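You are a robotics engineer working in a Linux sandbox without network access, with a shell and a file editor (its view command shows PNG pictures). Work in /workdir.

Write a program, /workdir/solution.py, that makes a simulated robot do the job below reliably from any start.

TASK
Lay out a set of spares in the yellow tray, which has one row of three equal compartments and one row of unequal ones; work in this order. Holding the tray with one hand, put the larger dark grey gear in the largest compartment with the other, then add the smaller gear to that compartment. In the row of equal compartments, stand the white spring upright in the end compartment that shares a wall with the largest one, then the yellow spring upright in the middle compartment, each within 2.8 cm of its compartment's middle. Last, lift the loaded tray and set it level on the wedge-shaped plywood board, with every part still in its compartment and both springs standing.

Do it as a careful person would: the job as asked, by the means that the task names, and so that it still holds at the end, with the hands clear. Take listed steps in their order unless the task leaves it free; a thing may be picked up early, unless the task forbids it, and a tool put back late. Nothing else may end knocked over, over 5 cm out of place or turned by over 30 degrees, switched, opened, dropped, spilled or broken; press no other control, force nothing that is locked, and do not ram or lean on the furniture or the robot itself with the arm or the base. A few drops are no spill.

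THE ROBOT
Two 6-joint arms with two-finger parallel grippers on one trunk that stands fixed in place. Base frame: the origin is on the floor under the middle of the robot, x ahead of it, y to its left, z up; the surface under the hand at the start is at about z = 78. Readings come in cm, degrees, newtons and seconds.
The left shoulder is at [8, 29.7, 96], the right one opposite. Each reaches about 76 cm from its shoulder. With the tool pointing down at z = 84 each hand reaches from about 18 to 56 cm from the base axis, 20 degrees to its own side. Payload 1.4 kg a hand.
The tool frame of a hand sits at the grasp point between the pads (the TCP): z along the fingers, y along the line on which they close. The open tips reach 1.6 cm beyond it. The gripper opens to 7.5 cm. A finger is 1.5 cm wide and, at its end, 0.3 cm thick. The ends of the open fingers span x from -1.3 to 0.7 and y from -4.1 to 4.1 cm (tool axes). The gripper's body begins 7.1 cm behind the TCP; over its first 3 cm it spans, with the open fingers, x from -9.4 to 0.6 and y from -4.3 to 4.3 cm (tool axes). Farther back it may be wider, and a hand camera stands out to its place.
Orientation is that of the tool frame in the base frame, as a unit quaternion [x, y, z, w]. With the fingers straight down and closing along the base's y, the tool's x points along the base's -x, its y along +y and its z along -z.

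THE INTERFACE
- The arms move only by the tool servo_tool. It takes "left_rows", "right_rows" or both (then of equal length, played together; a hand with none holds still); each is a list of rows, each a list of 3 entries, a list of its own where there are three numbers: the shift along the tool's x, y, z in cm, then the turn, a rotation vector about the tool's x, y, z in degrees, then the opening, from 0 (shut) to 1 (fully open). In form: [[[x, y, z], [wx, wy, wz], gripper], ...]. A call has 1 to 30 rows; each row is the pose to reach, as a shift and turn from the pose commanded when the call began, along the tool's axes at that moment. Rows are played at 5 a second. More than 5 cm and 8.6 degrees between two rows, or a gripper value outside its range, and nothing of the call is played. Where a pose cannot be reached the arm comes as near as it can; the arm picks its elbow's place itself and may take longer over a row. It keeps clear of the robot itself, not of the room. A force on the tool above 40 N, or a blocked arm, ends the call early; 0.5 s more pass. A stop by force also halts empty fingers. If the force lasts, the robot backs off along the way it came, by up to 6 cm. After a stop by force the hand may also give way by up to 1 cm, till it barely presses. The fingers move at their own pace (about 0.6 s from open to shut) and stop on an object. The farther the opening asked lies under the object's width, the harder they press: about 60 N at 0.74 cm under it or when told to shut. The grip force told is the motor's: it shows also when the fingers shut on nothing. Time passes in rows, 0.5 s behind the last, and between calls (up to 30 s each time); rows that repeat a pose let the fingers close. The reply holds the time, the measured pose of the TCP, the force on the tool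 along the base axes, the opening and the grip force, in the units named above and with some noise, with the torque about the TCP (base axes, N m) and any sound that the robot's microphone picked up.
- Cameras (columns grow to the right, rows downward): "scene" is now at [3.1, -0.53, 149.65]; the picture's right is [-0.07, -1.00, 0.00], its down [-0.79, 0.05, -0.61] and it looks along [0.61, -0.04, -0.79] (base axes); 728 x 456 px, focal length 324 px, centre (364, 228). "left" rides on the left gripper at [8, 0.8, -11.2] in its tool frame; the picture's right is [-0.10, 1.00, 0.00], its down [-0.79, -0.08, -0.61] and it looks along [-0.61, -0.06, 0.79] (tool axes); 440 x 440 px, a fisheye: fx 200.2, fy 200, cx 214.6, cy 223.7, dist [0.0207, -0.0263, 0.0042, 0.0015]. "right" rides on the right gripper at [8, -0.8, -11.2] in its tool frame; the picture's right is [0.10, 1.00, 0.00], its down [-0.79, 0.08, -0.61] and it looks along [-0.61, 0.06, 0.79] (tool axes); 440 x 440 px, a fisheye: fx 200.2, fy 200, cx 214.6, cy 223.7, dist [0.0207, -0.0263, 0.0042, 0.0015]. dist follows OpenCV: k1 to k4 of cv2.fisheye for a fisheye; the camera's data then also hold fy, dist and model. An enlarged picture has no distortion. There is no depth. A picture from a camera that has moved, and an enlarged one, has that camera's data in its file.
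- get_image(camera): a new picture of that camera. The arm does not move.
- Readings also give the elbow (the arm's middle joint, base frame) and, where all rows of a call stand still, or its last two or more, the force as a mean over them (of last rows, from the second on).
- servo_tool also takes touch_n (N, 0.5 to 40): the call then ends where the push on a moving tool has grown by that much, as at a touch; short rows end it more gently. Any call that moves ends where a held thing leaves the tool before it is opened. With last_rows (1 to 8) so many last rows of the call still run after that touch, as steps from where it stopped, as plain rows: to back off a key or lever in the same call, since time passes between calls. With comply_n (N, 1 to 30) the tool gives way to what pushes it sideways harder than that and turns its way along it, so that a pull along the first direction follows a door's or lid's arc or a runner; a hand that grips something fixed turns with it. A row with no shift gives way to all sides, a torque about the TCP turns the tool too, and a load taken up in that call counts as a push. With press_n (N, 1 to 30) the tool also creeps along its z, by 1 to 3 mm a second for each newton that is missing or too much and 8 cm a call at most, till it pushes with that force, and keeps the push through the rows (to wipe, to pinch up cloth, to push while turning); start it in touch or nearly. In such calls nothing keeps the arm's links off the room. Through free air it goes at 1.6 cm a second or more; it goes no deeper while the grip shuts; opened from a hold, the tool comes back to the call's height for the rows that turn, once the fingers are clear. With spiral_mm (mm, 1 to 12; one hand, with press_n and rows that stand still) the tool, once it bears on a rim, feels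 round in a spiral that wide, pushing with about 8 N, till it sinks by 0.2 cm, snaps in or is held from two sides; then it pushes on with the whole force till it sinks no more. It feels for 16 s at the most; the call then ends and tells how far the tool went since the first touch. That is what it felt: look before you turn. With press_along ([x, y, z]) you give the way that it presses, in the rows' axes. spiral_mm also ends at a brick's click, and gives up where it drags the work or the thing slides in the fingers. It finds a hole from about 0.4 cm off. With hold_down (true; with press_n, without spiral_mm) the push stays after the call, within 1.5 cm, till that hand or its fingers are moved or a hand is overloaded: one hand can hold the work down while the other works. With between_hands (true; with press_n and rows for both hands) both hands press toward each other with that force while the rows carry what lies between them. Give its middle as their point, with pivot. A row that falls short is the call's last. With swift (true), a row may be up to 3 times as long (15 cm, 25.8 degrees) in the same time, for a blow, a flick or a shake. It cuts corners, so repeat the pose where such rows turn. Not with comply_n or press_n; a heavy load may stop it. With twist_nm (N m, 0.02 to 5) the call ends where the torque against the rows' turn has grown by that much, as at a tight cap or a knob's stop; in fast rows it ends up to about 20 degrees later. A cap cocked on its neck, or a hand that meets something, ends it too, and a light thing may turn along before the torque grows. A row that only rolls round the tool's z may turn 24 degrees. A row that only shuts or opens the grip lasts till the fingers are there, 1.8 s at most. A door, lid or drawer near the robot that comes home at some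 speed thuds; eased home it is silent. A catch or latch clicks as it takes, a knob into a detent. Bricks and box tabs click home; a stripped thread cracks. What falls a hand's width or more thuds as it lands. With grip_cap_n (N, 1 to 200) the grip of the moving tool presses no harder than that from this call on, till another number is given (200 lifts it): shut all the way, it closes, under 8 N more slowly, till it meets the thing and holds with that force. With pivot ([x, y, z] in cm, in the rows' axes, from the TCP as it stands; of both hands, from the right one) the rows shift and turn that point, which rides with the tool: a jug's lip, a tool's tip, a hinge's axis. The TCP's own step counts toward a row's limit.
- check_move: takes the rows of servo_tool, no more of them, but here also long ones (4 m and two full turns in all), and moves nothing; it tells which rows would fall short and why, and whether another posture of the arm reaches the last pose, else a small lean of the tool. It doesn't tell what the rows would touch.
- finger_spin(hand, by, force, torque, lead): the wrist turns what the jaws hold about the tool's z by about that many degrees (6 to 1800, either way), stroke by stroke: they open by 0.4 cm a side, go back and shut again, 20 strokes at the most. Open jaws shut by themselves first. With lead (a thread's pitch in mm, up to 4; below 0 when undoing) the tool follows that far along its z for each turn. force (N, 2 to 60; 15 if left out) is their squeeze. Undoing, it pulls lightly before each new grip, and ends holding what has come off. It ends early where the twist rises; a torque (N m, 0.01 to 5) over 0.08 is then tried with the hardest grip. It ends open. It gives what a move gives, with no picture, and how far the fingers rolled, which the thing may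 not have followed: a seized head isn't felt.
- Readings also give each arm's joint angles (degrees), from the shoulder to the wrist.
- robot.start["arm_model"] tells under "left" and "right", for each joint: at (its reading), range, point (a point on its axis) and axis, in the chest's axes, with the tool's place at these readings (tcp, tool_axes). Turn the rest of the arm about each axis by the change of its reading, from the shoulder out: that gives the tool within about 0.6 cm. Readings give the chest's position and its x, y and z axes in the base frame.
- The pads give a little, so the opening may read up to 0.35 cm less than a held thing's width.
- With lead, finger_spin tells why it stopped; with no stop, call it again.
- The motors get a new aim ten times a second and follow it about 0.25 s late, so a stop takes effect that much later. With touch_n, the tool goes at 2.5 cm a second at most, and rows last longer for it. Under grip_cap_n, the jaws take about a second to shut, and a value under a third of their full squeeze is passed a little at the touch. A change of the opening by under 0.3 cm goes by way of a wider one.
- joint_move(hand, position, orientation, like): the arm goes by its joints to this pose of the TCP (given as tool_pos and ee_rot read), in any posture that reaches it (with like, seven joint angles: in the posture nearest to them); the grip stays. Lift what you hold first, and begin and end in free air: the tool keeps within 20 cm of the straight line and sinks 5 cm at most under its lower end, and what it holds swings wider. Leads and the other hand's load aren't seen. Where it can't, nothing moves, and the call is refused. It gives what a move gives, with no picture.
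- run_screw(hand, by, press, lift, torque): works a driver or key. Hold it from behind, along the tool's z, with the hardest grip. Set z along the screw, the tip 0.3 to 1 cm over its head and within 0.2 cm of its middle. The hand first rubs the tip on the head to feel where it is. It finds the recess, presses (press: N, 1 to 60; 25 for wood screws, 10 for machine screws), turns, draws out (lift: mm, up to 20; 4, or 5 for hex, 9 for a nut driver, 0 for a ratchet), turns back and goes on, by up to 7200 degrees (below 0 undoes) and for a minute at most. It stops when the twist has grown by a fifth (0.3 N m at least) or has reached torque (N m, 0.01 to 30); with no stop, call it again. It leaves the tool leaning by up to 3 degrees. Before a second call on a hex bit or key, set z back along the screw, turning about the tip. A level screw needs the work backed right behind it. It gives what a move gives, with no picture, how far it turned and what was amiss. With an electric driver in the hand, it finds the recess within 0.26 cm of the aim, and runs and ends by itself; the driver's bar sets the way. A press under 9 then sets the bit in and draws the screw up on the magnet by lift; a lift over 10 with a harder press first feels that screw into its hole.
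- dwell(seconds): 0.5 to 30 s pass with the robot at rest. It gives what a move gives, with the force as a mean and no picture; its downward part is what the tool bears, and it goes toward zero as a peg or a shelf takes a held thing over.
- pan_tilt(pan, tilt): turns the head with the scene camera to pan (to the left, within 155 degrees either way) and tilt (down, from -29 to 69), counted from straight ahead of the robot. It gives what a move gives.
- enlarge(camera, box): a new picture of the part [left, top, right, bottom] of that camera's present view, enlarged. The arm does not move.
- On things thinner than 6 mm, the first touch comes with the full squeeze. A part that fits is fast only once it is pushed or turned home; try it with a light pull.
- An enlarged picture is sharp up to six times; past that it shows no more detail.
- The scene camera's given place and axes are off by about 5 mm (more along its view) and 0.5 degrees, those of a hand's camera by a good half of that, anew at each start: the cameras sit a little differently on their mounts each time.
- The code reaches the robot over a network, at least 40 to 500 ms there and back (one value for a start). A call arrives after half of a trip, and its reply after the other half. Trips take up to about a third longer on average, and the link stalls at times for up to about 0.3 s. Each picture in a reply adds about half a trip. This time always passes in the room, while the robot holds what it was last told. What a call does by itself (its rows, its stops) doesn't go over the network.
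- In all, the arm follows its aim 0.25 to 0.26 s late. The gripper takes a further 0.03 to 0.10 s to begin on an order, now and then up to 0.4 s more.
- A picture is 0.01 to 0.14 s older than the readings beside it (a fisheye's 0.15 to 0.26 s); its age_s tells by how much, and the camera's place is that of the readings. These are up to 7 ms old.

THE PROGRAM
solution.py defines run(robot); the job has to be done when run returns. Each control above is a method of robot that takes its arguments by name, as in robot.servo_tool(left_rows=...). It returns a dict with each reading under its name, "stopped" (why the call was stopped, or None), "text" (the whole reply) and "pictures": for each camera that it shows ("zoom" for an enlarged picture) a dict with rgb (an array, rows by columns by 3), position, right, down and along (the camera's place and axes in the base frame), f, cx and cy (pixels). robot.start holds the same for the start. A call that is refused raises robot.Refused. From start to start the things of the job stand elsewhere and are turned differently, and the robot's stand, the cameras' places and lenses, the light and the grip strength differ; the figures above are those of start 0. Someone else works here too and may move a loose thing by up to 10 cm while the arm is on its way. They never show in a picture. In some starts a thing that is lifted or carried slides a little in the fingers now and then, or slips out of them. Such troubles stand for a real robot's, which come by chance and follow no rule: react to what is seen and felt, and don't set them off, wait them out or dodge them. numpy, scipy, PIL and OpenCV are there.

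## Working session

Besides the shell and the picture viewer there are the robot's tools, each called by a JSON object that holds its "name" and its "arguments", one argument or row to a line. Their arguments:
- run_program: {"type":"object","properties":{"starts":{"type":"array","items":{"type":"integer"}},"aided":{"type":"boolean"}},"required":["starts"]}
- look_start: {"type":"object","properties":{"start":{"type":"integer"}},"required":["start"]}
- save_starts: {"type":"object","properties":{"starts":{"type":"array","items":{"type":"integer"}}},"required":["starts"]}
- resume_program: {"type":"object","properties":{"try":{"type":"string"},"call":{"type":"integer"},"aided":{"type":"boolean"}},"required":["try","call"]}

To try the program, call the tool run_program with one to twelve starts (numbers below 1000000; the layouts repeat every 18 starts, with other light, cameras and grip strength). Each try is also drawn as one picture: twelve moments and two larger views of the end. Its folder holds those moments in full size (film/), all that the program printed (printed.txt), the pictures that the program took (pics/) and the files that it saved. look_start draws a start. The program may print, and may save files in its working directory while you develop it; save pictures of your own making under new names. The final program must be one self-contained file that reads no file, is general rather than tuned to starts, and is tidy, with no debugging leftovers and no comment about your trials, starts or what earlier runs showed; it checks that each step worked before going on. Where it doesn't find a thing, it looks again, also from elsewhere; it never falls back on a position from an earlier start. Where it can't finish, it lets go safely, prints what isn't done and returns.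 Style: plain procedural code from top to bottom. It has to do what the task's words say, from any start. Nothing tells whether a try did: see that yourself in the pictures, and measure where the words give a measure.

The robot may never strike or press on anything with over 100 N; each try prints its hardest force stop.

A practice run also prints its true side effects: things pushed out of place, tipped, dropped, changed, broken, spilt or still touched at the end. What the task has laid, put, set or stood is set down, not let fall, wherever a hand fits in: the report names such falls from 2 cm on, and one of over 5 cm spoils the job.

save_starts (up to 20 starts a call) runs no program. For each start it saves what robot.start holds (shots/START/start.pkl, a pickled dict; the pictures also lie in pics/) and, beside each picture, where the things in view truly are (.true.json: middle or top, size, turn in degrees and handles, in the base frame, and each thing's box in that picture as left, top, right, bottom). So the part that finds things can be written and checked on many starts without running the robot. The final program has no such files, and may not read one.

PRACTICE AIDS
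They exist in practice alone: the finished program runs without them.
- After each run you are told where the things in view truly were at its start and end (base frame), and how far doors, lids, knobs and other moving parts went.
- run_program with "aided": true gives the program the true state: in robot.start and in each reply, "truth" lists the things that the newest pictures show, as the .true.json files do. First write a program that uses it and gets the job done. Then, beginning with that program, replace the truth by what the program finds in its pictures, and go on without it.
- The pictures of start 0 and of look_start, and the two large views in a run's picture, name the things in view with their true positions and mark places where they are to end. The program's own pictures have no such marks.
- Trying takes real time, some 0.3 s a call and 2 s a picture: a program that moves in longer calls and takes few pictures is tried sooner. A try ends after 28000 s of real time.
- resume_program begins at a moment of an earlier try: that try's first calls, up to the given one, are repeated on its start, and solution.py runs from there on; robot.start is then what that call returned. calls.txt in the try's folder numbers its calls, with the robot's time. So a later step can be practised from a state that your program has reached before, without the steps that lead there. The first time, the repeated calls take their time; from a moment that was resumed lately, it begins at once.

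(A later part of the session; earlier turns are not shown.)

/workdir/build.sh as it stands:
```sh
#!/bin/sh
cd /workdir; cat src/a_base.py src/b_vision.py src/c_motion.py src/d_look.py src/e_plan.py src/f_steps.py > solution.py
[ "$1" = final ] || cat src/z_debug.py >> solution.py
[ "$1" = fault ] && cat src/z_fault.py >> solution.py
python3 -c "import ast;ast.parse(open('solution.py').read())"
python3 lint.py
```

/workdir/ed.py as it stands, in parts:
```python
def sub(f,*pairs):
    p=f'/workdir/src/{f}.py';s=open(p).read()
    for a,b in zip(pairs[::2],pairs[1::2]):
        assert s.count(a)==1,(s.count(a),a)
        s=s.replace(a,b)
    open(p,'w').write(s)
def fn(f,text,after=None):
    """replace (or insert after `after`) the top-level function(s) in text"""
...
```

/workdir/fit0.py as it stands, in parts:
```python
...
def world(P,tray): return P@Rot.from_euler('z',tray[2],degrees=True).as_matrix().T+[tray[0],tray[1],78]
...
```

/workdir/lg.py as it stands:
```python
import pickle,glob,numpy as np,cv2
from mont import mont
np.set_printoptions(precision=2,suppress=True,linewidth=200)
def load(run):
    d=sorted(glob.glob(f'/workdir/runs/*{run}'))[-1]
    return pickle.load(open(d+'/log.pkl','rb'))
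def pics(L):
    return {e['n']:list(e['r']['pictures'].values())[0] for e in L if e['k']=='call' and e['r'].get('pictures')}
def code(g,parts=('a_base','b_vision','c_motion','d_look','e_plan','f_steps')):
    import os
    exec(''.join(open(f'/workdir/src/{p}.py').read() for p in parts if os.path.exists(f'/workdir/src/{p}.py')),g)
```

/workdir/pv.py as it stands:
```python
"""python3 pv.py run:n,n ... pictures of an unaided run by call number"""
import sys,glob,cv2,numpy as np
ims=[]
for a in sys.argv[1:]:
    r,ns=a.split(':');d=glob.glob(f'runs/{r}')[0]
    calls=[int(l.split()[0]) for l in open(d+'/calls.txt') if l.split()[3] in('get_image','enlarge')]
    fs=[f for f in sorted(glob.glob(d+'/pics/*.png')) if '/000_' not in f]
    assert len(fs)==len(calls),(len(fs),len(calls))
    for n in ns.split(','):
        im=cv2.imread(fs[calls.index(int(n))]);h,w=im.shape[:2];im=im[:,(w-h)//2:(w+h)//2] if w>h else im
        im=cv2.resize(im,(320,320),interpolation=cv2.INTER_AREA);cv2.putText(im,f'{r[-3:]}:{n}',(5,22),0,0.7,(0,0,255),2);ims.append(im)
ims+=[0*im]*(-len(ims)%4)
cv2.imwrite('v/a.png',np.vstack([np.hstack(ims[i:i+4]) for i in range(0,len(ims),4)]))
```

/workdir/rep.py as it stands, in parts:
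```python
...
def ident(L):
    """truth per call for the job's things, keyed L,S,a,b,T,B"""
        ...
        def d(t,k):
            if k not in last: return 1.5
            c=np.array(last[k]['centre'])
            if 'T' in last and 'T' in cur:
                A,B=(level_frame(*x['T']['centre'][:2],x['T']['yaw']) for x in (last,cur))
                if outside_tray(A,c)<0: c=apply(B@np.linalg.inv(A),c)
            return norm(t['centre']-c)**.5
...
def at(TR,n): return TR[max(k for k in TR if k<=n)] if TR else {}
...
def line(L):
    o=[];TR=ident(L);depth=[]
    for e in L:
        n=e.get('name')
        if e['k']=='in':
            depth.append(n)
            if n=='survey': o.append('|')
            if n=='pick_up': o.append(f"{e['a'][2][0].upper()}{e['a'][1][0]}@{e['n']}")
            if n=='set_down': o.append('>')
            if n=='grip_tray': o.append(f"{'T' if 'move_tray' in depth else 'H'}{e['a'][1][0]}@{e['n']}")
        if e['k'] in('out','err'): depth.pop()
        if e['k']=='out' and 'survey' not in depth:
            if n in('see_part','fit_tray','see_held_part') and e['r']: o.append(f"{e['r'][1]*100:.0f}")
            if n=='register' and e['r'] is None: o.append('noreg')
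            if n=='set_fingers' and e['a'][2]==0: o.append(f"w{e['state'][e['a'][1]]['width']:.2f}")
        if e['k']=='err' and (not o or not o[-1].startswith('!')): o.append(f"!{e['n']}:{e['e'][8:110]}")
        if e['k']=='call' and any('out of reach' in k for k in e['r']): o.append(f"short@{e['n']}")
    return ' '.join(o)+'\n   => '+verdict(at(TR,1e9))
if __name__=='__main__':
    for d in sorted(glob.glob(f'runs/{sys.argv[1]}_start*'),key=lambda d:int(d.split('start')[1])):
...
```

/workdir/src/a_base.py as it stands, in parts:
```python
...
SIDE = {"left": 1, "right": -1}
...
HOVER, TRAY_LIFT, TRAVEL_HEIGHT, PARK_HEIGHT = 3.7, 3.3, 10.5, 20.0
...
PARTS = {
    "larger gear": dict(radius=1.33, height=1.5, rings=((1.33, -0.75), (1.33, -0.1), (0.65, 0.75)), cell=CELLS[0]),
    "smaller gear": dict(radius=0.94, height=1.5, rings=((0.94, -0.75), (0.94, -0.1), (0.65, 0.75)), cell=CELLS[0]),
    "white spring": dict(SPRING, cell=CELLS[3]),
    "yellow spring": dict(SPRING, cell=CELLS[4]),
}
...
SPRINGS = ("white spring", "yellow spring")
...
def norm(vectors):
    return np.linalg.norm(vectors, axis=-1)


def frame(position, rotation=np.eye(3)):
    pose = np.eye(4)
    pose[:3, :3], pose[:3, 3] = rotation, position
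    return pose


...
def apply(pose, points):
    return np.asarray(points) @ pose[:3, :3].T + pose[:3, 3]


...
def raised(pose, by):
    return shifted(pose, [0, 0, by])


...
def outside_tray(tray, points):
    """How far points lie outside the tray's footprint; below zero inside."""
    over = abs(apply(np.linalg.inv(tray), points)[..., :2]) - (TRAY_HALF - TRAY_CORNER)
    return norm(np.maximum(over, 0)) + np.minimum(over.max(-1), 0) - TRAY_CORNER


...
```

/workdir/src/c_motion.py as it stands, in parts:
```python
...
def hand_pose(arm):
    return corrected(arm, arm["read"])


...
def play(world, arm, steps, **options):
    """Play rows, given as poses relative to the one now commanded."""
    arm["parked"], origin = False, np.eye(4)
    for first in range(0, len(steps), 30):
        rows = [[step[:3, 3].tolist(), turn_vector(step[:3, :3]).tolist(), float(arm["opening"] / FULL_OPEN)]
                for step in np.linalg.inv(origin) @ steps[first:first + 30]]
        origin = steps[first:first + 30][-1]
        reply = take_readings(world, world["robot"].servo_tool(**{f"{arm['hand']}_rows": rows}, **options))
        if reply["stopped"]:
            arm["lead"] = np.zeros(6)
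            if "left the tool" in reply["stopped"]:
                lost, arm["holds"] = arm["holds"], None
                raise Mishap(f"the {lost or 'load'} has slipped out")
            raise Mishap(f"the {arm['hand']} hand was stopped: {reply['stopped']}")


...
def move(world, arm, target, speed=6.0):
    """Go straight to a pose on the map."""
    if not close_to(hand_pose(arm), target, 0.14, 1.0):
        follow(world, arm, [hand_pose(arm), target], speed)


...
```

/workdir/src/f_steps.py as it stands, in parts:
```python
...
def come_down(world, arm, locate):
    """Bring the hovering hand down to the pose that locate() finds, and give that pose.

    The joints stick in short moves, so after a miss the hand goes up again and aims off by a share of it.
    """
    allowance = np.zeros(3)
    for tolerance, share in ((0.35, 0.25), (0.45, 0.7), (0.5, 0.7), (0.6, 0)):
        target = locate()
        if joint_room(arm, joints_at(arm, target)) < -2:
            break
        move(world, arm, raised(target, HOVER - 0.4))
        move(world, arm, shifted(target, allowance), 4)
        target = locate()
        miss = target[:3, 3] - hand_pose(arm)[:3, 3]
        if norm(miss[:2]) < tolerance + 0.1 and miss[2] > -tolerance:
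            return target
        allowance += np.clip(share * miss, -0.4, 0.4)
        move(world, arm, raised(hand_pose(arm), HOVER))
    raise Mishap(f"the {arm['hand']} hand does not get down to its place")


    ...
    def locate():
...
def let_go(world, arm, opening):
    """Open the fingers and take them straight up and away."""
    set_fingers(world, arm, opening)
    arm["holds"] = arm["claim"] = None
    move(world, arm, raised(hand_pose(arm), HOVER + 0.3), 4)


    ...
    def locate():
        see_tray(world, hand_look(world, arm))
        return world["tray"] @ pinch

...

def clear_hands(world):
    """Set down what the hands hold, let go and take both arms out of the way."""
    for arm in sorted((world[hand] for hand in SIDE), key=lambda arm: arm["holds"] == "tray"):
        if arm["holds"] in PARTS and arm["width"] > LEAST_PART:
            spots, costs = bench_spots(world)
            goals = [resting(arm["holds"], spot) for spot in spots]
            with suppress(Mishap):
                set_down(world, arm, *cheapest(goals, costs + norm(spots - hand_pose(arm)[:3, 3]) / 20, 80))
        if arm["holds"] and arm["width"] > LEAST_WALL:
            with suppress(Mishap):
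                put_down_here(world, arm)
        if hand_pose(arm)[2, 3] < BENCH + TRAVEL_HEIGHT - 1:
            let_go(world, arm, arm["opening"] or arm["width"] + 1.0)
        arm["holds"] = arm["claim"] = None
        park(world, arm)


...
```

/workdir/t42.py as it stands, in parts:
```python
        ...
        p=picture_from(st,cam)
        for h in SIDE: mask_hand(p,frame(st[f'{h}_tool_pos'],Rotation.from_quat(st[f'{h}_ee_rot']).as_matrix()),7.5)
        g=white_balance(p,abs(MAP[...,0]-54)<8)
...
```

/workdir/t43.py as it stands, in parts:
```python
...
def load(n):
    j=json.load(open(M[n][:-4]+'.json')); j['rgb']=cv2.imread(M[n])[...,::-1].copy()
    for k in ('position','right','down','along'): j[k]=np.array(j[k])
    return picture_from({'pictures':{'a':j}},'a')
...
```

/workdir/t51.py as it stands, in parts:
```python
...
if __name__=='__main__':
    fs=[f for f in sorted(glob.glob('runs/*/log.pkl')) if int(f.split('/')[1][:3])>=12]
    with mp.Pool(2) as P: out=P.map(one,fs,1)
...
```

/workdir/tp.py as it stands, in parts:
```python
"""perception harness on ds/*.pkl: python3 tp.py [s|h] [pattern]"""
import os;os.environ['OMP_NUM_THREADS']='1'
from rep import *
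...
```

View /workdir/v/a.png

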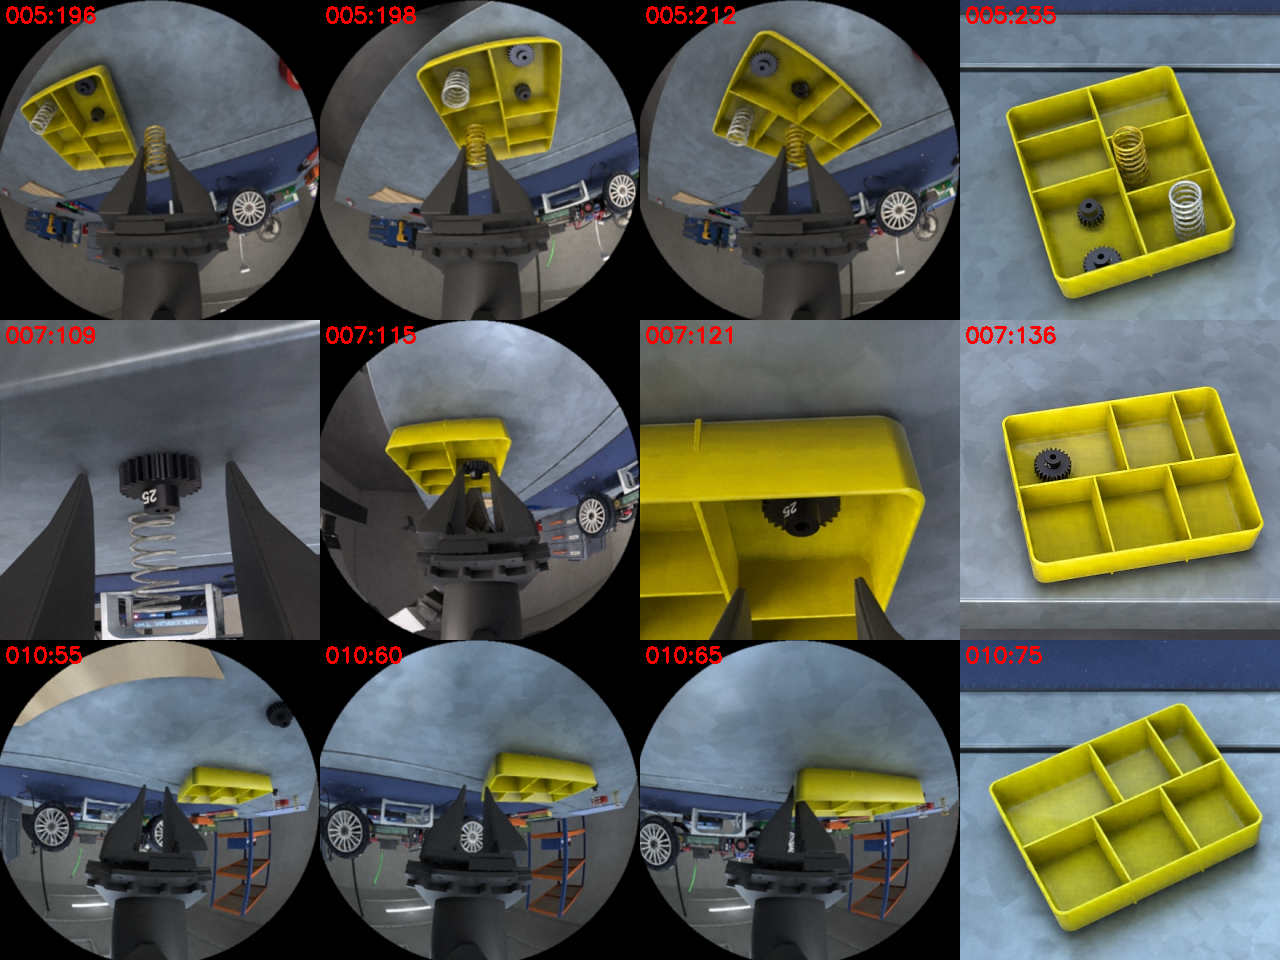

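```bash
cd /workdir && cat > solution.py <<'E'
def run(robot):
    r = robot.dwell(seconds=0.5)
    print(robot.start["text"][:700])
    t = robot.get_image(camera="left")["truth"]
    print([(x["name"], x["centre"], x["tilt"], x["yaw"]) for x in t if "centre" in x and ("spring" in x["name"] or "tray" in x["name"])])
    raise SystemExit
E
```

```text
(no output)
```

{"name": "resume_program", "arguments": {
  "try": "040_start700005",
  "call": 200,
  "aided": true
}}

```text
start 700005: the program ran to its end; ended at 340 s after 2 calls; force stops 0; side effects: spring is still touched; picture: runs/041_start700005/film.png
truly, at the start (base frame, cm): pinion gear middle [49.8, -26.7, 78.7], turned -73.0 degrees; parts tray middle [53.7, -9.1, 79.5], turned -117.0 degrees; parts tray large compartment top [49.1, -11.1, 78.2], turned -117.0 degrees; pinion gear middle [59.8, 11.5, 78.7], turned 72.0 degrees; shock spring middle [56.8, 20.8, 80.2], turned 149.0 degrees; parts tray top [53.7, -9.1, 78.4], turned -117.0 degrees; shock spring middle [52.8, 13.3, 80.2], turned 124.0 degrees; plywood offcut middle [55.9, -45.8, 78.4], turned 155.0 degrees; insulating tape middle [51.0, 30.6, 78.9], turned -90.0 degrees
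truly, at the end (base frame, cm): pinion gear middle [43.6, 4.4, 79.1], turned -59.0 degrees; parts tray middle [48.3, -0.6, 79.5], turned 161.0 degrees; parts tray large compartment top [45.7, 3.7, 78.2], turned 161.0 degrees; pinion gear middle [47.7, 2.7, 79.1], turned 62.0 degrees; shock spring middle [42.4, -2.2, 80.6], turned 134.0 degrees; parts tray top [48.3, -0.6, 78.4], turned 161.0 degrees; shock spring middle [48.0, -4.2, 80.7], turned 90.0 degrees; plywood offcut middle [55.9, -45.8, 78.4], turned 155.0 degrees; rear left wheel middle [82.2, -12.6, 88.0], turned -90.0 degrees; rear left tyre warmer middle [82.1, -12.6, 87.9], turned -90.0 degrees; front left wheel nut middle [80.0, 20.4, 88.0], turned -90.0 degrees; front left wheel hub middle [81.2, 20.4, 88.0], turned to -0.0 degrees (shut 0.0, open 360.0); rear left body pad middle [85.0, -18.4, 95.5], turned to -0.0 degrees (shut -12.0, open 12.0); front left wheel middle [82.2, 20.4, 88.0], turned -90.0 degrees; front left tyre warmer middle [82.2, 20.4, 87.9], turned -90.0 degrees; black battery plug middle [88.9, 4.6, 88.8], turned -90.0 degrees
truly, parts that move: left battery strap turns from 0 (shut) to 100 (open) degrees: -0 at the start, -0 to -0 on the way, -0 at the end; motor fan rotor turns from 0 (shut) to 360 (open) degrees: 0 at the start, 0 to 0 on the way, 0 at the end; front left wheel hub turns from 0 (shut) to 360 (open) degrees: -0 at the start, -0 to -0 on the way, -0 at the end; rear left body pad turns from -12 (shut) to 12 (open) degrees: -0 at the start, -0 to -0 on the way, -0 at the end
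time_s: 338.5
left_tool_pos: [47.41, -3.81, 82.89]
left_ee_rot: [0.264, 0.949, -0.029, 0.17]
left_ft_force: [0.8, 0.4, 2.2]
left_mean force: [-0.38, 0.38, 2.81]
left_wrist_torque: [0.02, 0.06, -0.08]
left_gripper_width: 2.01
left_finger_force: 17.9
left_joint angles: [40.1, 58.8, 0.0, 51.0, 51.0, 95.0, 8.2]
left_elbow: [24.81, 14.22, 109.69]
right_tool_pos: [14.57, -61.9, 97.84]
right_ee_rot: [0.601, 0.781, -0.104, 0.137]
right_ft_force: [1.2, -1.7, -0.6]
right_mean force: [0.51, -1.69, 0.44]
right_wrist_torque: [0.0, -0.02, 0.0]
right_gripper_width: 2.01
right_finger_force: 0.1
right_joint angles: [-75.0, 3.9, 0.0, 100.7, 55.5, 90.0, 0.2]
right_elbow: [7.01, -33.71, 122.3]
left joints allow
[('parts tray', [48.3, -0.6, 79.5], 0, 161.0), ('shock spring', [42.4, -2.2, 80.6], 0, 134.0), ('shock spring', [48.0, -4.2, 80.7], 3, 90.0)]
```

{"name": "resume_program", "arguments": {
  "try": "040_start700005",
  "call": 211,
  "aided": true
}}

```text
start 700005: the program ran to its end; ended at 363 s after 2 calls; force stops 0; side effects: spring is still touched; picture: runs/042_start700005/film.png
truly, at the start (base frame, cm): pinion gear middle [49.8, -26.7, 78.7], turned -73.0 degrees; parts tray middle [53.7, -9.1, 79.5], turned -117.0 degrees; parts tray large compartment top [49.1, -11.1, 78.2], turned -117.0 degrees; pinion gear middle [59.8, 11.5, 78.7], turned 72.0 degrees; shock spring middle [56.8, 20.8, 80.2], turned 149.0 degrees; parts tray top [53.7, -9.1, 78.4], turned -117.0 degrees; shock spring middle [52.8, 13.3, 80.2], turned 124.0 degrees; plywood offcut middle [55.9, -45.8, 78.4], turned 155.0 degrees; insulating tape middle [51.0, 30.6, 78.9], turned -90.0 degrees
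truly, at the end (base frame, cm): pinion gear middle [45.8, 12.9, 79.1], turned -22.0 degrees; parts tray middle [52.5, 11.8, 79.5], turned -162.0 degrees; parts tray large compartment top [47.8, 13.7, 78.2], turned -162.0 degrees; pinion gear middle [50.0, 13.9, 79.1], turned 100.0 degrees; shock spring middle [48.7, 6.9, 80.6], turned 171.0 degrees; parts tray top [52.5, 11.8, 78.4], turned -162.0 degrees; shock spring middle [53.5, 10.8, 82.9], turned 90.0 degrees; plywood offcut middle [55.9, -45.8, 78.4], turned 155.0 degrees; insulating tape middle [51.0, 30.6, 78.9], turned -90.0 degrees; front left wheel nut middle [80.0, 20.4, 88.0], turned -90.0 degrees; front left wheel hub middle [81.2, 20.4, 88.0], turned to -0.0 degrees (shut 0.0, open 360.0); front left wheel middle [82.2, 20.4, 88.0], turned -90.0 degrees; front left tyre warmer middle [82.2, 20.4, 87.9], turned -90.0 degrees; front left steering knuckle middle [83.2, 20.4, 88.2], turned to 0.0 degrees (shut -18.0, open 18.0); motor fan rotor middle [87.9, 10.0, 87.6], turned to 0.0 degrees (shut 0.0, open 360.0); rear left wheel middle [82.2, -12.6, 88.0], turned -90.0 degrees
truly, parts that move: front left wheel hub turns from 0 (shut) to 360 (open) degrees: -0 at the start, -0 to -0 on the way, -0 at the end; rear left body pad turns from -12 (shut) to 12 (open) degrees: -0 at the start, -0 to -0 on the way, -0 at the end; front left steering knuckle turns from -18 (shut) to 18 (open) degrees: 0 at the start, 0 to 0 on the way, 0 at the end; motor fan rotor turns from 0 (shut) to 360 (open) degrees: 0 at the start, 0 to 0 on the way, 0 at the end
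time_s: 361.2
left_tool_pos: [53.05, 11.37, 84.88]
left_ee_rot: [0.263, 0.952, -0.032, 0.154]
left_ft_force: [4.3, -2.2, -1.1]
left_mean force: [4.17, -2.78, -0.92]
left_wrist_torque: [0.02, -0.02, 0.02]
left_gripper_width: 2.01
left_finger_force: 17.8
left_joint angles: [21.8, 50.4, 0.0, 61.9, 49.6, 88.3, -8.8]
left_elbow: [26.71, 21.72, 112.79]
right_tool_pos: [14.56, -61.88, 97.85]
right_ee_rot: [0.601, 0.781, -0.104, 0.137]
right_ft_force: [1.1, -1.4, -0.8]
right_mean force: [0.36, -1.33, 0.3]
right_wrist_torque: [0.0, -0.02, 0.0]
right_gripper_width: 2.01
right_finger_force: 0.1
right_joint angles: [-75.0, 3.9, 0.0, 100.8, 55.5, 89.9, 0.2]
right_elbow: [7.01, -33.71, 122.3]
left joints 
[('parts tray', [52.5, 11.8, 79.5], 0, -162.0), ('shock spring', [48.7, 6.9, 80.6], 0, 171.0), ('shock spring', [53.5, 10.8, 82.9], 4, 90.0)]
```

```bash
cd /workdir && cp solution.py probe3.py && ./build.sh final
```

```text
(no output)
```

```bash
cd /workdir && cat > t56.py <<'E'
"""slides of parts in the fingers"""
import os;os.environ['OMP_NUM_THREADS']='1'
from rep import *
import multiprocessing as mp
def one(f):
    L=pickle.load(open(f,'rb'));TR=ident(L);R=[];cur=None;read={}
    if not TR: return R
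    for e in L:
        if e['k']=='call':
            for h in SIDE:
                if f'{h}_tool_pos' in e['r']: read[h]=frame(e['r'][f'{h}_tool_pos'],Rotation.from_quat(e['r'][f'{h}_ee_rot']).as_matrix())
        if e['k']=='in' and e['name']=='pick_up': hand,name=e['a'][1:3];cur=None;picking=True
        if e['k']=='out' and e['name']=='set_fingers' and e['a'][2]==0 and len(e['a'])>3:
            t=at(TR,e['n']);k=min([k for k in 'LSab' if k in t],key=lambda k:norm(t[k]['centre']-read[hand][:3,3]))
            cur=dict(tag=f"{f.split('/')[1].replace('_start','/')[1:]}:{e['n']}",name=name,k=k,hand=hand,p0=apply(np.linalg.inv(read[hand]),t[k]['centre']),t0=t[k]['tilt'],track=[]);R.append(cur)
        elif cur and (e['k']=='in' and e['name'] in('let_go','clear_hands')): cur=None
        elif cur and e['k']=='call' and e['name']=='servo_tool':
            t=at(TR,e['n'])[cur['k']];d=np.array(t['centre'])-apply(read[cur['hand']],cur['p0'])
            if e['r']['stopped']: cur['stop']=e['r']['stopped'][:30];cur=None
            else: cur['track'].append((e['n'],round(d[2],2),round(norm(d[:2]),2),t['tilt']))
    return R
if __name__=='__main__':
    fs=[f for f in sorted(glob.glob('runs/*/log.pkl')) if int(f.split('/')[1][:3])>=int(sys.argv[1])]
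    with mp.Pool(2) as P: R=sum(P.map(one,fs,1),[])
    print(len(fs),'runs',len(R),'carries; lost',[(r['tag'],r['name'][0],len(r['track'])) for r in R if 'stop' in r])
    for r in R:
        if r['track'] and (min(x[1] for x in r['track'])<-.35 or r['name'] in SPRINGS and r['t0']<5 and max(x[3] for x in r['track'])>9): print(r['tag'],r['name'][0],r['t0'],' '.join(f"{n}:{z:.1f}/{xy:.1f}/{t}" for n,z,xy,t in r['track'][:8]))
E
python3 t56.py 9
```

```text
85 runs 457 carries; lost [('09/0:58', 'l', 1), ('10/1:71', 'l', 0), ('10/5:182', 'w', 0), ('10/7:64', 'l', 0), ('13/10:31', 'l', 0), ('13/10:119', 's', 1), ('14/17:113', 'l', 1), ('16/21:88', 'l', 0), ('22/31:142', 'w', 3), ('23/36:72', 'l', 1), ('23/37:59', 'l', 0), ('23/37:119', 'l', 0), ('23/40:113', 'l', 0), ('23/51:115', 'l', 0), ('36/39:123', 'l', 1), ('37/43:73', 'l', 0)]
09/16:23 l 0 24:-0.1/0.1/0 25:-0.8/0.3/2 27:-0.7/0.3/1 28:-0.7/0.2/0 30:-0.6/0.1/1
09/3:44 l 0 45:-0.2/0.3/1 46:-0.6/1.0/2 48:-0.7/1.0/1 49:-0.6/0.9/1 51:-0.6/0.8/1
10/1:42 l 0 43:-0.1/0.2/1 44:-0.3/0.8/1 46:-0.3/0.8/0 47:-0.3/0.6/0 49:-0.4/0.7/0
10/5:52 l 0 53:-4.8/1.5/0 54:-4.6/64.0/0 55:-3.1/71.3/0 57:-5.0/72.8/0 58:-2.3/72.8/0 60:-0.7/72.8/0
10/7:189 y 1 190:-0.1/0.1/2 191:-0.3/0.4/1 194:-0.4/0.4/0 195:-0.4/0.4/1 197:-0.3/0.4/1
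12/9:52 l 0 53:-0.2/0.1/2 54:-0.6/1.1/1 56:-0.6/1.1/1 57:-0.6/1.2/1 59:-0.6/1.2/1
12/9:83 l 0 84:-0.4/0.0/1 85:-0.3/0.2/0 87:-0.3/0.2/1 88:-0.3/0.3/0 90:-0.3/0.3/0
13/12:48 l 0 49:-0.1/0.1/1 50:-0.4/0.8/1 52:-0.4/0.8/1 53:-0.4/0.7/1 55:-0.5/0.6/1
13/13:55 l 0 56:-0.1/0.3/3 57:-0.7/0.8/1 59:-0.7/0.9/1 60:-0.7/0.9/1 62:-0.7/0.6/1
13/14:159 y 0 160:-0.2/0.2/2 161:-0.3/0.0/0 163:-0.4/0.2/0 164:-0.3/0.1/0 166:-0.3/0.1/0
14/16:31 l 0 32:-0.1/0.2/0 33:-0.7/0.2/1 35:-0.8/0.1/1 36:-0.7/0.1/0 38:-0.7/0.2/0
14/17:169 s 0 170:-0.1/0.2/1 171:-0.5/0.4/1 173:-0.4/0.6/1 174:-0.4/0.4/0 176:-0.3/0.6/0
14/18:140 y 0 141:-0.1/0.0/1 142:-0.6/0.2/1 144:-0.7/0.2/0 145:-0.5/0.1/0 147:-0.5/0.0/0
14/19:278 l 0 279:-0.2/0.2/1 280:-0.8/0.9/2 284:-0.9/1.0/1 285:-0.9/1.0/0 287:-0.8/1.1/0
14/20:165 y 0 166:-0.1/0.2/1 167:-0.4/0.4/1 169:-0.5/0.4/0 170:-0.3/0.3/1 172:-0.2/0.2/0
16/15:189 y 0 190:-0.1/0.1/0 191:-0.5/0.1/1 193:-0.5/0.1/0 194:-0.4/0.3/1
16/17:138 w 0 139:-0.1/0.1/0 140:-0.4/0.3/1 141:-0.4/0.3/1 143:-0.5/0.6/0 144:-0.4/0.3/1
16/19:72 l 0 73:-0.0/0.1/0 74:-0.4/0.5/0 76:-0.4/0.5/1 77:-0.3/0.5/1 78:-0.3/0.4/1
16/21:61 l 0 62:-0.1/0.2/1 63:-0.9/0.6/1 65:-1.1/0.8/1 66:-1.0/0.8/0 67:-0.9/0.8/0 68:-0.8/0.8/0
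16/23:60 l 0 61:-0.2/0.2/1 62:-0.5/1.4/1 66:-0.5/1.4/1 67:-0.5/1.3/0
16/23:108 s 0 109:-0.4/0.1/1 110:-0.3/0.6/2 112:-0.3/0.6/1 113:-0.2/0.4/3 114:-0.1/0.7/4 115:-0.1/0.5/4
17/24:116 s 0 117:-0.1/0.2/1 118:0.2/0.8/2 119:0.2/0.8/10 120:-3.6/1.0/117 121:-3.8/1.1/117
17/24:180 w 0 181:-0.2/0.2/0 182:-0.1/0.4/12 183:-6.1/1.8/90 184:-6.1/1.8/90
17/24:222 y 0 223:-0.1/0.3/1 224:0.1/0.6/10 225:-6.0/2.5/90 226:-6.0/2.4/90
17/25:64 l 0 65:-0.1/0.4/1 66:-0.5/0.3/1 68:-0.6/0.6/1 69:-0.5/0.5/1 70:-0.6/0.5/0 71:-0.6/0.4/1 72:-0.5/0.4/1
17/25:120 s 0 121:-0.1/0.1/1 122:-0.2/0.1/14 123:-3.8/11.5/90 124:-3.9/13.8/90
17/25:180 w 0 181:-0.1/0.2/1 182:-0.1/0.5/14 183:-4.0/2.3/36 184:-4.0/2.4/36
17/25:263 w 35 264:-0.2/0.3/34 265:-0.5/0.7/5 266:-0.5/0.7/4
17/26:81 l 0 82:0.0/0.3/1 83:0.3/0.8/24 84:-3.9/3.4/136 85:-4.0/3.1/136
17/26:173 w 1 174:-0.1/0.1/1 175:-0.4/0.1/23 176:-5.8/1.4/90 177:-5.9/1.4/90
17/26:256 y 0 257:-0.2/0.0/1 258:-0.1/0.1/7 259:-5.9/1.2/90 260:-5.8/1.2/90
17/26:314 y 179 315:-0.0/0.2/179 316:-0.3/0.7/179 320:-0.3/0.6/179 321:-0.3/0.4/177 322:-0.4/0.5/178 323:-0.4/0.6/179 324:-0.3/0.5/178
17/27:60 l 0 61:-0.2/0.3/2 62:-0.6/1.1/2 66:-0.6/1.2/1 67:-0.6/1.3/0
17/27:96 l 0 97:-0.1/0.1/1 98:-0.3/0.2/21 99:-3.8/3.0/180 100:-4.0/2.9/180
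17/27:169 w 0 170:-0.0/0.2/1 171:0.1/0.7/10 172:-1.0/0.6/13 173:-1.0/0.8/9
17/27:340 w 90 341:-0.1/0.2/87 342:0.0/1.5/41 343:-1.0/2.1/5 347:-0.7/2.2/3 348:0.4/2.3/4 349:0.1/2.4/8 350:0.3/2.1/6 351:0.8/2.2/2
17/28:80 s 0 81:-0.2/0.1/1 82:-0.2/0.2/10 83:-3.8/1.4/90 84:-3.7/1.5/90
17/28:142 w 1 143:-0.0/0.1/1 144:0.1/0.1/15 145:-5.4/3.9/90 146:-5.4/3.9/90
17/28:194 w 90 195:-0.1/0.1/90 196:-0.7/0.7/153 197:-0.2/0.8/177 201:-0.0/0.8/179 202:-0.0/0.8/179 203:-0.1/0.8/180 204:-0.1/0.9/180 205:-0.0/0.9/179
17/28:229 y 0 230:-0.1/0.1/1 231:-0.0/0.2/18 232:-5.8/6.2/90 233:-5.8/6.2/90
17/28:250 y 90 251:-0.1/0.1/89 252:-0.4/0.4/17 253:-0.3/0.3/1 257:-0.3/0.3/1 258:-0.2/0.4/0 259:-0.3/0.3/1 260:-0.3/0.3/0 261:-0.2/0.3/1
17/29:116 s 0 117:-0.1/0.2/1 118:-0.3/0.1/6 119:-3.5/0.2/0 120:-3.5/0.2/0
17/29:143 w 0 144:-0.1/0.2/0 145:-0.2/0.1/11 146:-5.2/0.8/0 147:-4.8/0.7/0
17/29:185 y 0 186:-0.1/0.3/0 187:-0.4/0.2/16 188:-6.2/9.6/90 189:-6.3/9.6/90
17/29:204 y 90 205:-0.0/0.2/89 206:-0.4/0.1/26 207:-0.1/0.2/1 211:-0.2/0.3/1 212:-0.0/0.2/1 213:-0.1/0.3/1 214:-0.1/0.1/1 215:-0.1/0.3/1
22/25:64 l 0 65:-0.1/0.2/1 66:-0.5/0.1/1 68:-0.6/0.4/0 69:-0.5/0.2/1 70:-0.6/0.2/0 71:-0.6/0.4/0 72:-0.6/0.2/1
22/25:123 s 0 124:-0.1/0.0/1 125:-0.2/0.1/15 126:-3.8/0.3/90 127:-3.9/0.3/90
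22/25:187 w 0 188:-0.2/0.1/1 189:-0.1/0.6/14 190:-3.7/2.1/53 191:-3.8/2.1/53
22/25:450 y 0 451:-0.1/0.1/1 452:-0.1/0.1/3 453:-5.4/3.7/75 454:-6.0/3.7/90
22/26:72 l 0 73:-0.1/0.3/1 74:0.2/0.7/31 75:-4.6/3.8/179 76:-4.6/3.8/179
22/26:176 w 0 177:-0.2/0.1/1 178:-0.5/0.1/23 179:-4.6/3.3/45 180:-4.6/3.2/45
22/26:197 w 44 198:-0.1/0.3/44 199:-0.5/0.1/3 201:-0.5/0.3/5 202:-0.4/0.2/4
22/26:236 y 0 237:-0.1/0.0/0 238:-0.1/0.2/8 239:-6.2/2.6/90 240:-6.2/2.6/90
22/26:275 y 90 276:-0.1/0.1/90 277:-0.5/0.8/23 278:-0.8/0.4/1 282:-0.7/0.6/0 283:-0.6/0.6/1
22/26:295 y 0 296:-0.1/0.1/0 297:-0.4/0.5/1 301:-0.4/0.6/0 302:-0.3/0.7/1
22/27:58 l 0 59:-0.2/0.0/1 60:-0.6/1.2/2 64:-0.6/1.2/1 65:-0.6/1.4/0
22/27:94 l 0 95:-0.0/0.3/1 96:-0.3/0.2/21 97:-3.7/3.4/180 98:-3.8/3.5/180
22/27:171 w 0 172:-0.1/0.1/1 173:-0.1/0.6/11 174:-1.4/0.6/13 175:-1.4/0.8/11
22/27:228 w 90 229:-0.0/0.1/90 230:0.2/0.6/31 231:-0.5/0.6/1 233:-0.4/0.6/1 234:-0.4/0.7/1 235:-0.5/0.6/0 236:-0.3/0.9/1 237:-0.3/0.7/0
22/27:277 y 0 278:-0.1/0.1/1 279:-0.1/0.1/10 280:-6.0/4.0/90 281:-6.0/4.0/90
22/27:298 y 90 299:-0.1/0.3/90 300:-0.7/0.6/22 301:-1.1/0.3/0 303:-1.1/0.3/0 304:-1.1/0.3/0
22/28:82 l 1 83:-0.2/0.1/2 84:0.0/0.1/16 85:-3.1/3.2/136 86:-3.2/3.4/136
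22/28:172 l 180 173:-0.1/0.1/179 174:-0.4/0.1/171 176:-0.3/0.1/170 177:-0.3/0.1/170
22/28:213 w 2 214:-0.0/0.2/2 215:0.2/0.2/12 216:-6.2/3.5/90 217:-6.2/3.5/90
22/28:280 y 0 281:-0.1/0.2/0 282:-0.2/0.1/19 283:-5.9/2.8/90 284:-5.9/2.8/90
22/28:312 y 90 313:-0.1/0.1/91 314:-0.7/0.6/13 315:-0.7/0.7/2 319:-0.7/0.6/1 320:-0.6/0.7/1 321:-0.7/0.6/0 322:-0.7/0.6/1 323:-0.5/0.7/1
22/28:347 y 0 348:-0.1/0.1/1 349:-0.2/0.3/1 351:-0.4/0.4/0 352:-0.2/0.4/1 353:-0.3/0.4/1 354:-0.2/0.3/1 355:-0.2/0.4/0
22/30:118 l 0 119:-0.1/0.2/1 120:0.0/0.3/8 121:-3.3/2.5/179 122:-3.6/2.5/179
22/30:153 s 0 154:-0.2/0.1/0 155:-0.4/0.9/2 156:-0.4/1.0/2 160:-0.5/1.1/0 161:-0.4/1.1/0 162:-0.5/1.0/0 163:-0.4/0.9/0 164:-0.3/1.1/1
22/30:183 w 0 184:0.0/0.3/0 185:-0.1/0.1/1 186:-4.4/0.1/0 187:-4.4/0.1/0
22/30:221 y 0 222:-0.1/0.1/0 223:-0.1/0.3/7 224:-5.5/3.0/90 225:-5.6/2.9/90
22/30:266 y 90 267:-0.0/0.1/90 268:-0.7/0.5/17 269:-0.9/0.3/2 273:-0.9/0.5/0 274:-0.8/0.3/0
22/30:300 y 1 301:-0.1/0.2/1 302:-0.2/0.7/1 304:-0.3/0.7/2 305:-0.3/0.7/1 306:-0.4/0.7/1 307:-0.2/0.6/1 308:-0.2/0.7/0
22/31:63 l 0 64:-0.2/0.3/1 65:-0.4/0.4/1 67:-0.4/0.5/1 68:-0.3/0.6/0
22/31:105 s 0 106:-0.1/0.1/1 107:-0.6/0.5/14 108:-3.0/1.1/38 109:-3.1/1.2/38
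22/31:142 w 0 143:-0.1/0.3/0 144:-0.3/1.1/8 145:-3.1/3.8/90
22/31:174 w 90 175:-0.1/0.2/89 176:0.5/1.3/34 177:-0.6/1.5/1 181:-0.5/1.5/1 182:-0.5/1.5/0
22/31:223 y 0 224:-0.1/0.2/1 225:0.3/0.8/18 226:-4.7/3.0/66 227:-4.6/3.0/66
22/31:267 w 0 268:-0.1/0.1/1 269:-0.2/0.9/0 271:-0.4/1.1/0 272:-0.0/0.8/3 273:-0.2/0.8/4 274:-0.1/0.7/2 275:0.1/0.7/4 276:-0.1/0.7/4
22/31:304 y 3 305:-0.1/0.2/7 306:-0.3/1.3/30 310:-0.1/1.3/31 311:-0.1/1.4/31
22/31:332 w 90 333:-0.1/0.2/90 334:-0.2/1.4/91 335:-0.4/1.6/91 337:-0.5/1.5/90 338:-0.3/1.8/91
22/31:370 w 90 371:-0.1/0.1/90 372:-1.5/0.9/160 373:-2.0/0.5/179 377:-2.0/0.8/180 378:-1.9/0.7/178 379:-2.0/0.6/179 380:-2.0/0.7/179 381:-1.9/0.6/178
23/36:173 y 0 174:-0.3/0.2/0 175:-0.5/0.4/1 177:-0.6/0.2/1 178:-0.6/0.4/0
23/37:77 l 0 78:-0.2/0.0/1 79:-0.6/0.9/1 83:-0.6/0.8/1 84:-0.6/0.9/0
23/37:183 s 0 184:-0.2/0.3/1 185:-0.3/0.3/3 187:-0.3/0.3/1 188:-0.2/0.2/5 189:-0.4/0.1/4 190:-0.4/0.3/4 191:-0.2/0.1/10 192:-0.4/0.1/9
23/38:189 w 0 190:-0.2/0.2/3 191:-0.2/0.9/1 195:-0.4/0.9/1 196:-0.3/0.7/1
23/38:208 y 0 209:-0.2/0.0/1 210:-0.3/0.5/1 212:-0.5/0.6/1 213:-0.3/0.4/1 214:-0.5/0.5/1 215:-0.5/0.6/1 216:-0.3/0.6/1
23/39:61 l 1 62:-0.1/0.2/1 63:-0.5/0.6/1 65:-0.7/0.7/1 66:-0.6/0.7/1 67:-0.6/0.8/1 68:-0.6/0.6/1 69:-0.5/0.7/1 70:-0.6/0.7/1
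23/39:144 w 0 145:-0.1/0.2/0 146:-0.5/0.4/1 148:-0.4/0.6/0 149:-0.3/0.4/1
23/41:72 l 0 73:-0.1/0.2/1 74:-0.5/1.4/1 78:-0.5/1.5/0 79:-0.5/1.4/1
23/50:114 s 0 115:-0.1/0.3/1 116:-0.3/0.5/1 118:-0.4/0.5/1 119:-0.3/0.4/1
23/51:83 l 0 84:-0.2/0.2/1 85:-0.7/0.1/3 87:-0.7/0.1/2 88:-0.6/0.3/0 89:-0.7/0.2/2 90:-0.6/0.1/1 91:-0.6/0.2/0 92:-0.6/0.3/1
23/52:30 l 0 31:-0.1/0.2/1 32:-0.8/0.1/2 34:-0.8/0.1/1 35:-0.7/0.1/0 36:-0.8/0.1/1 37:-0.8/0.2/0 38:-0.7/0.1/0
23/53:148 y 0 149:-0.1/0.1/1 150:0.4/25.6/1 152:-3.8/5.0/0 153:-0.7/5.1/0
33/125:161 y 0 162:-0.1/0.1/0 163:-0.4/25.9/0 165:-3.4/4.7/0 166:-0.3/4.7/0
33/154:62 l 0 63:-0.1/0.2/0 64:-0.4/0.1/10 66:-0.4/0.3/10 67:-0.4/0.3/10
33/154:79 s 0 80:-0.1/0.2/1 81:-0.4/0.2/20 83:-0.4/0.5/20 84:-0.4/0.5/20
33/194:104 s 0 105:-0.1/0.2/1 106:-0.3/0.4/1 108:-0.3/0.4/0 109:-0.4/0.5/0
33/202:143 y 0 144:-0.4/0.4/1 145:-0.6/0.7/2 147:-0.5/0.7/2 148:-0.5/0.5/2
33/210:111 s 0 112:-0.1/0.3/1 113:-0.4/1.0/2 114:-0.5/1.1/3 118:-0.6/1.1/1 119:-0.5/1.1/1 120:-0.6/1.1/0 121:-0.6/1.1/0 122:-0.5/1.0/1
36/167:197 y 0 198:-0.1/0.2/0 199:-0.2/0.5/1 201:-0.4/0.6/0 203:-0.4/0.3/0 204:-0.3/0.6/1 205:-0.4/0.5/0 206:-0.3/0.3/1 207:-0.3/0.5/1
36/194:117 s 0 118:-0.1/0.1/1 119:-0.3/0.4/1 121:-0.4/0.5/1 123:-0.4/0.4/0 124:-0.4/0.4/1
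36/39:93 l 0 94:-0.1/0.1/1 95:-0.1/0.3/1 97:-0.9/0.8/2 99:-0.9/1.0/2 100:-0.8/0.8/1 101:-1.0/0.8/2 102:-0.8/1.0/1 103:-0.8/0.8/1
36/39:156 l 137 157:-0.1/0.1/137 158:-0.2/0.1/141 160:-0.4/0.2/147 162:-0.3/0.1/147 163:-0.3/0.1/147
36/500006:157 y 0 158:-0.2/0.2/1 159:-0.2/0.6/1 161:-0.3/0.6/1 162:-0.3/0.4/1 163:-0.4/0.4/1 164:-0.2/0.4/0 165:-0.1/0.6/1
37/26:91 s 0 92:-0.1/0.1/0 93:-0.2/0.2/1 95:-0.4/0.4/1 97:-0.3/0.3/0 98:-0.2/0.2/0
37/39:57 l 0 58:-0.1/0.1/1 59:-0.2/0.2/1 61:-0.5/0.7/1 63:-0.6/0.8/1 64:-0.5/0.8/1 65:-0.7/0.8/0 66:-0.6/0.8/0 67:-0.6/0.8/1
37/39:139 w 0 140:-0.1/0.3/1 141:-0.2/0.3/1 143:-0.4/0.4/1 145:-0.5/0.3/1 146:-0.3/0.5/2 147:-0.4/0.6/1 148:-0.5/0.3/7 149:-0.4/0.6/7
37/39:171 y 0 172:-0.1/0.1/0 173:-0.2/0.1/1 175:-0.3/0.1/1 177:-0.5/0.1/1 178:-0.3/0.1/1
37/43:194 y 0 195:-0.2/0.2/0 196:-0.6/0.5/2 198:-0.5/0.5/1 199:-0.5/0.4/1
37/44:118 w 0 119:-0.2/0.2/2 120:-0.5/0.5/2 122:-0.7/0.6/3 124:-0.6/0.7/2 125:-0.6/0.5/3
37/45:46 l 0 47:-0.1/0.2/2 48:-0.2/0.2/2 50:-0.6/1.1/0 54:-0.5/1.2/1 55:-0.5/1.1/0
37/45:123 w 0 124:-0.3/0.3/0 125:-0.6/0.4/1 127:-0.7/0.7/0 129:-0.6/0.7/0 130:-0.6/0.7/1
37/46:110 s 0 111:-0.4/0.3/1 112:-0.3/0.2/8 114:-0.7/0.2/9 116:-0.6/0.2/9 117:-0.5/0.3/0 118:-0.6/0.3/1 119:-0.6/0.3/1
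37/47:152 s 0 153:-0.1/0.1/1 154:-0.2/0.0/3 156:-0.7/0.2/10 158:-0.8/0.1/10 159:-0.7/0.2/10
```

```bash
cd /workdir && cat > solution.py <<'E'
def run(robot):
    s = robot.start
    print(s["left_tool_pos"], s["left_joint angles"], s["left_ft_force"], s["stopped"])
    t = robot.get_image(camera="left")["truth"]
    print([(x["centre"], x["tilt"], x["yaw"]) for x in t if "centre" in x and ("spring" in x["name"] or "tray" in x["name"])])
    raise SystemExit
E
```

```text
(no output)
```

{"name": "resume_program", "arguments": {
  "try": "040_start700005",
  "call": 210,
  "aided": true
}}

```text
start 700005: the program ran to its end; ended at 358 s after 1 calls; force stops 0; side effects: spring is still touched; picture: runs/043_start700005/film.png
truly, at the start (base frame, cm): pinion gear middle [49.8, -26.7, 78.7], turned -73.0 degrees; parts tray middle [53.7, -9.1, 79.5], turned -117.0 degrees; parts tray large compartment top [49.1, -11.1, 78.2], turned -117.0 degrees; pinion gear middle [59.8, 11.5, 78.7], turned 72.0 degrees; shock spring middle [56.8, 20.8, 80.2], turned 149.0 degrees; parts tray top [53.7, -9.1, 78.4], turned -117.0 degrees; shock spring middle [52.8, 13.3, 80.2], turned 124.0 degrees; plywood offcut middle [55.9, -45.8, 78.4], turned 155.0 degrees; insulating tape middle [51.0, 30.6, 78.9], turned -90.0 degrees
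truly, at the end (base frame, cm): pinion gear middle [43.7, 4.4, 79.1], turned -59.0 degrees; parts tray middle [48.4, -0.6, 79.5], turned 161.0 degrees; parts tray large compartment top [45.8, 3.7, 78.2], turned 161.0 degrees; pinion gear middle [47.7, 2.7, 79.1], turned 62.0 degrees; shock spring middle [42.4, -2.2, 80.6], turned 134.0 degrees; parts tray top [48.4, -0.6, 78.4], turned 161.0 degrees; shock spring middle [47.8, -4.0, 82.2], turned 90.0 degrees; plywood offcut middle [55.9, -45.8, 78.4], turned 155.0 degrees; rear left wheel middle [82.2, -12.6, 88.0], turned -90.0 degrees; rear left tyre warmer middle [82.1, -12.6, 87.9], turned -90.0 degrees; front left wheel nut middle [80.0, 20.4, 88.0], turned -90.0 degrees; front left wheel hub middle [81.2, 20.4, 88.0], turned to -0.0 degrees (shut 0.0, open 360.0); rear left body pad middle [85.0, -18.4, 95.5], turned to -0.0 degrees (shut -12.0, open 12.0); front left wheel middle [82.2, 20.4, 88.0], turned -90.0 degrees; front left tyre warmer middle [82.2, 20.4, 87.9], turned -90.0 degrees; black battery plug middle [88.9, 4.6, 88.8], turned -90.0 degrees
truly, parts that move: front left wheel hub turns from 0 (shut) to 360 (open) degrees: -0 at the start, -0 to -0 on the way, -0 at the end; rear left body pad turns from -12 (shut) to 12 (open) degrees: -0 at the start, -0 to -0 on the way, -0 at the end
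[47.46, -3.48, 84.49] [39.7, 59.2, 0.0, 46.6, 55.9, 94.7, 8.2] [-1.0, 1.4, -1.9] None
[([48.4, -0.6, 79.5], 0, 161.0), ([42.4, -2.2, 80.6], 0, 134.0), ([47.8, -4.0, 82.2], 4, 90.0)]
```

```bash
cd /workdir && cp solution.py probe3.py && ./build.sh final; python3 pv.py 040_start700005:173,192,179,198
```

```text
(no output)
```

View /workdir/v/a.png

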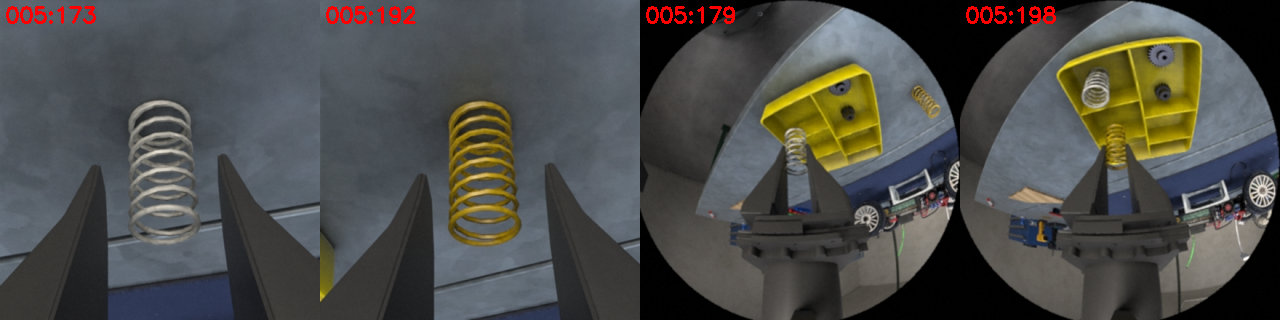

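```bash
cd /workdir && cat > t57.py <<'E'
from ed import *
fn('c_motion','''
def rise(world, arm, by, speed=6.0):
    """Go straight up. An arm that was pressing down falls short at first."""
    target = raised(hand_pose(arm), by)
    move(world, arm, target, speed)
    if hand_pose(arm)[2, 3] < target[2, 3] - 0.6:
        move(world, arm, target, speed)
'''.replace('def rise','def go_up'),after='move')
sub('f_steps','''    The joints stick in short moves, so after a miss the hand goes up again and aims off by a share of it.
    """''','''    The joints stick in short moves, so after a miss the hand goes up again and aims off by a share of it.
    A held part that keeps touching down a little early has slid in the fingers, and is down all the same.
    """''',
'''    for tolerance, share in ((0.35, 0.25), (0.45, 0.7), (0.5, 0.7), (0.6, 0)):''',
'''    for tolerance, share, slide in ((0.35, 0.25, 0), (0.45, 0.7, 0), (0.5, 0.7, 1), (0.6, 0, 1.2)):''',
'''miss[2] > -tolerance:''','''miss[2] > -tolerance - (slide if arm["holds"] else 0):''',
'''        move(world, arm, raised(hand_pose(arm), HOVER))
''','''        go_up(world, arm, HOVER)
''',
'''    move(world, arm, raised(hand_pose(arm), HOVER + 0.3), 4)
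''','''    go_up(world, arm, HOVER + 0.3, 4)
''')
E
python3 t57.py && ./build.sh && cat >> solution.py <<'E'

_cd = come_down
_once = set()
def come_down(world, arm, locate):
    n = arm["holds"]
    if n in PARTS and outside_tray(world["tray"], locate()[:3, 3]) < 0:
        deep = 2.2 if n == SPRINGS[1] and n not in _once else 1.1
        _once.add(n)
        return _cd(world, arm, lambda: raised(locate(), -deep))
    return _cd(world, arm, locate)
E
```

```text
(no output)
```

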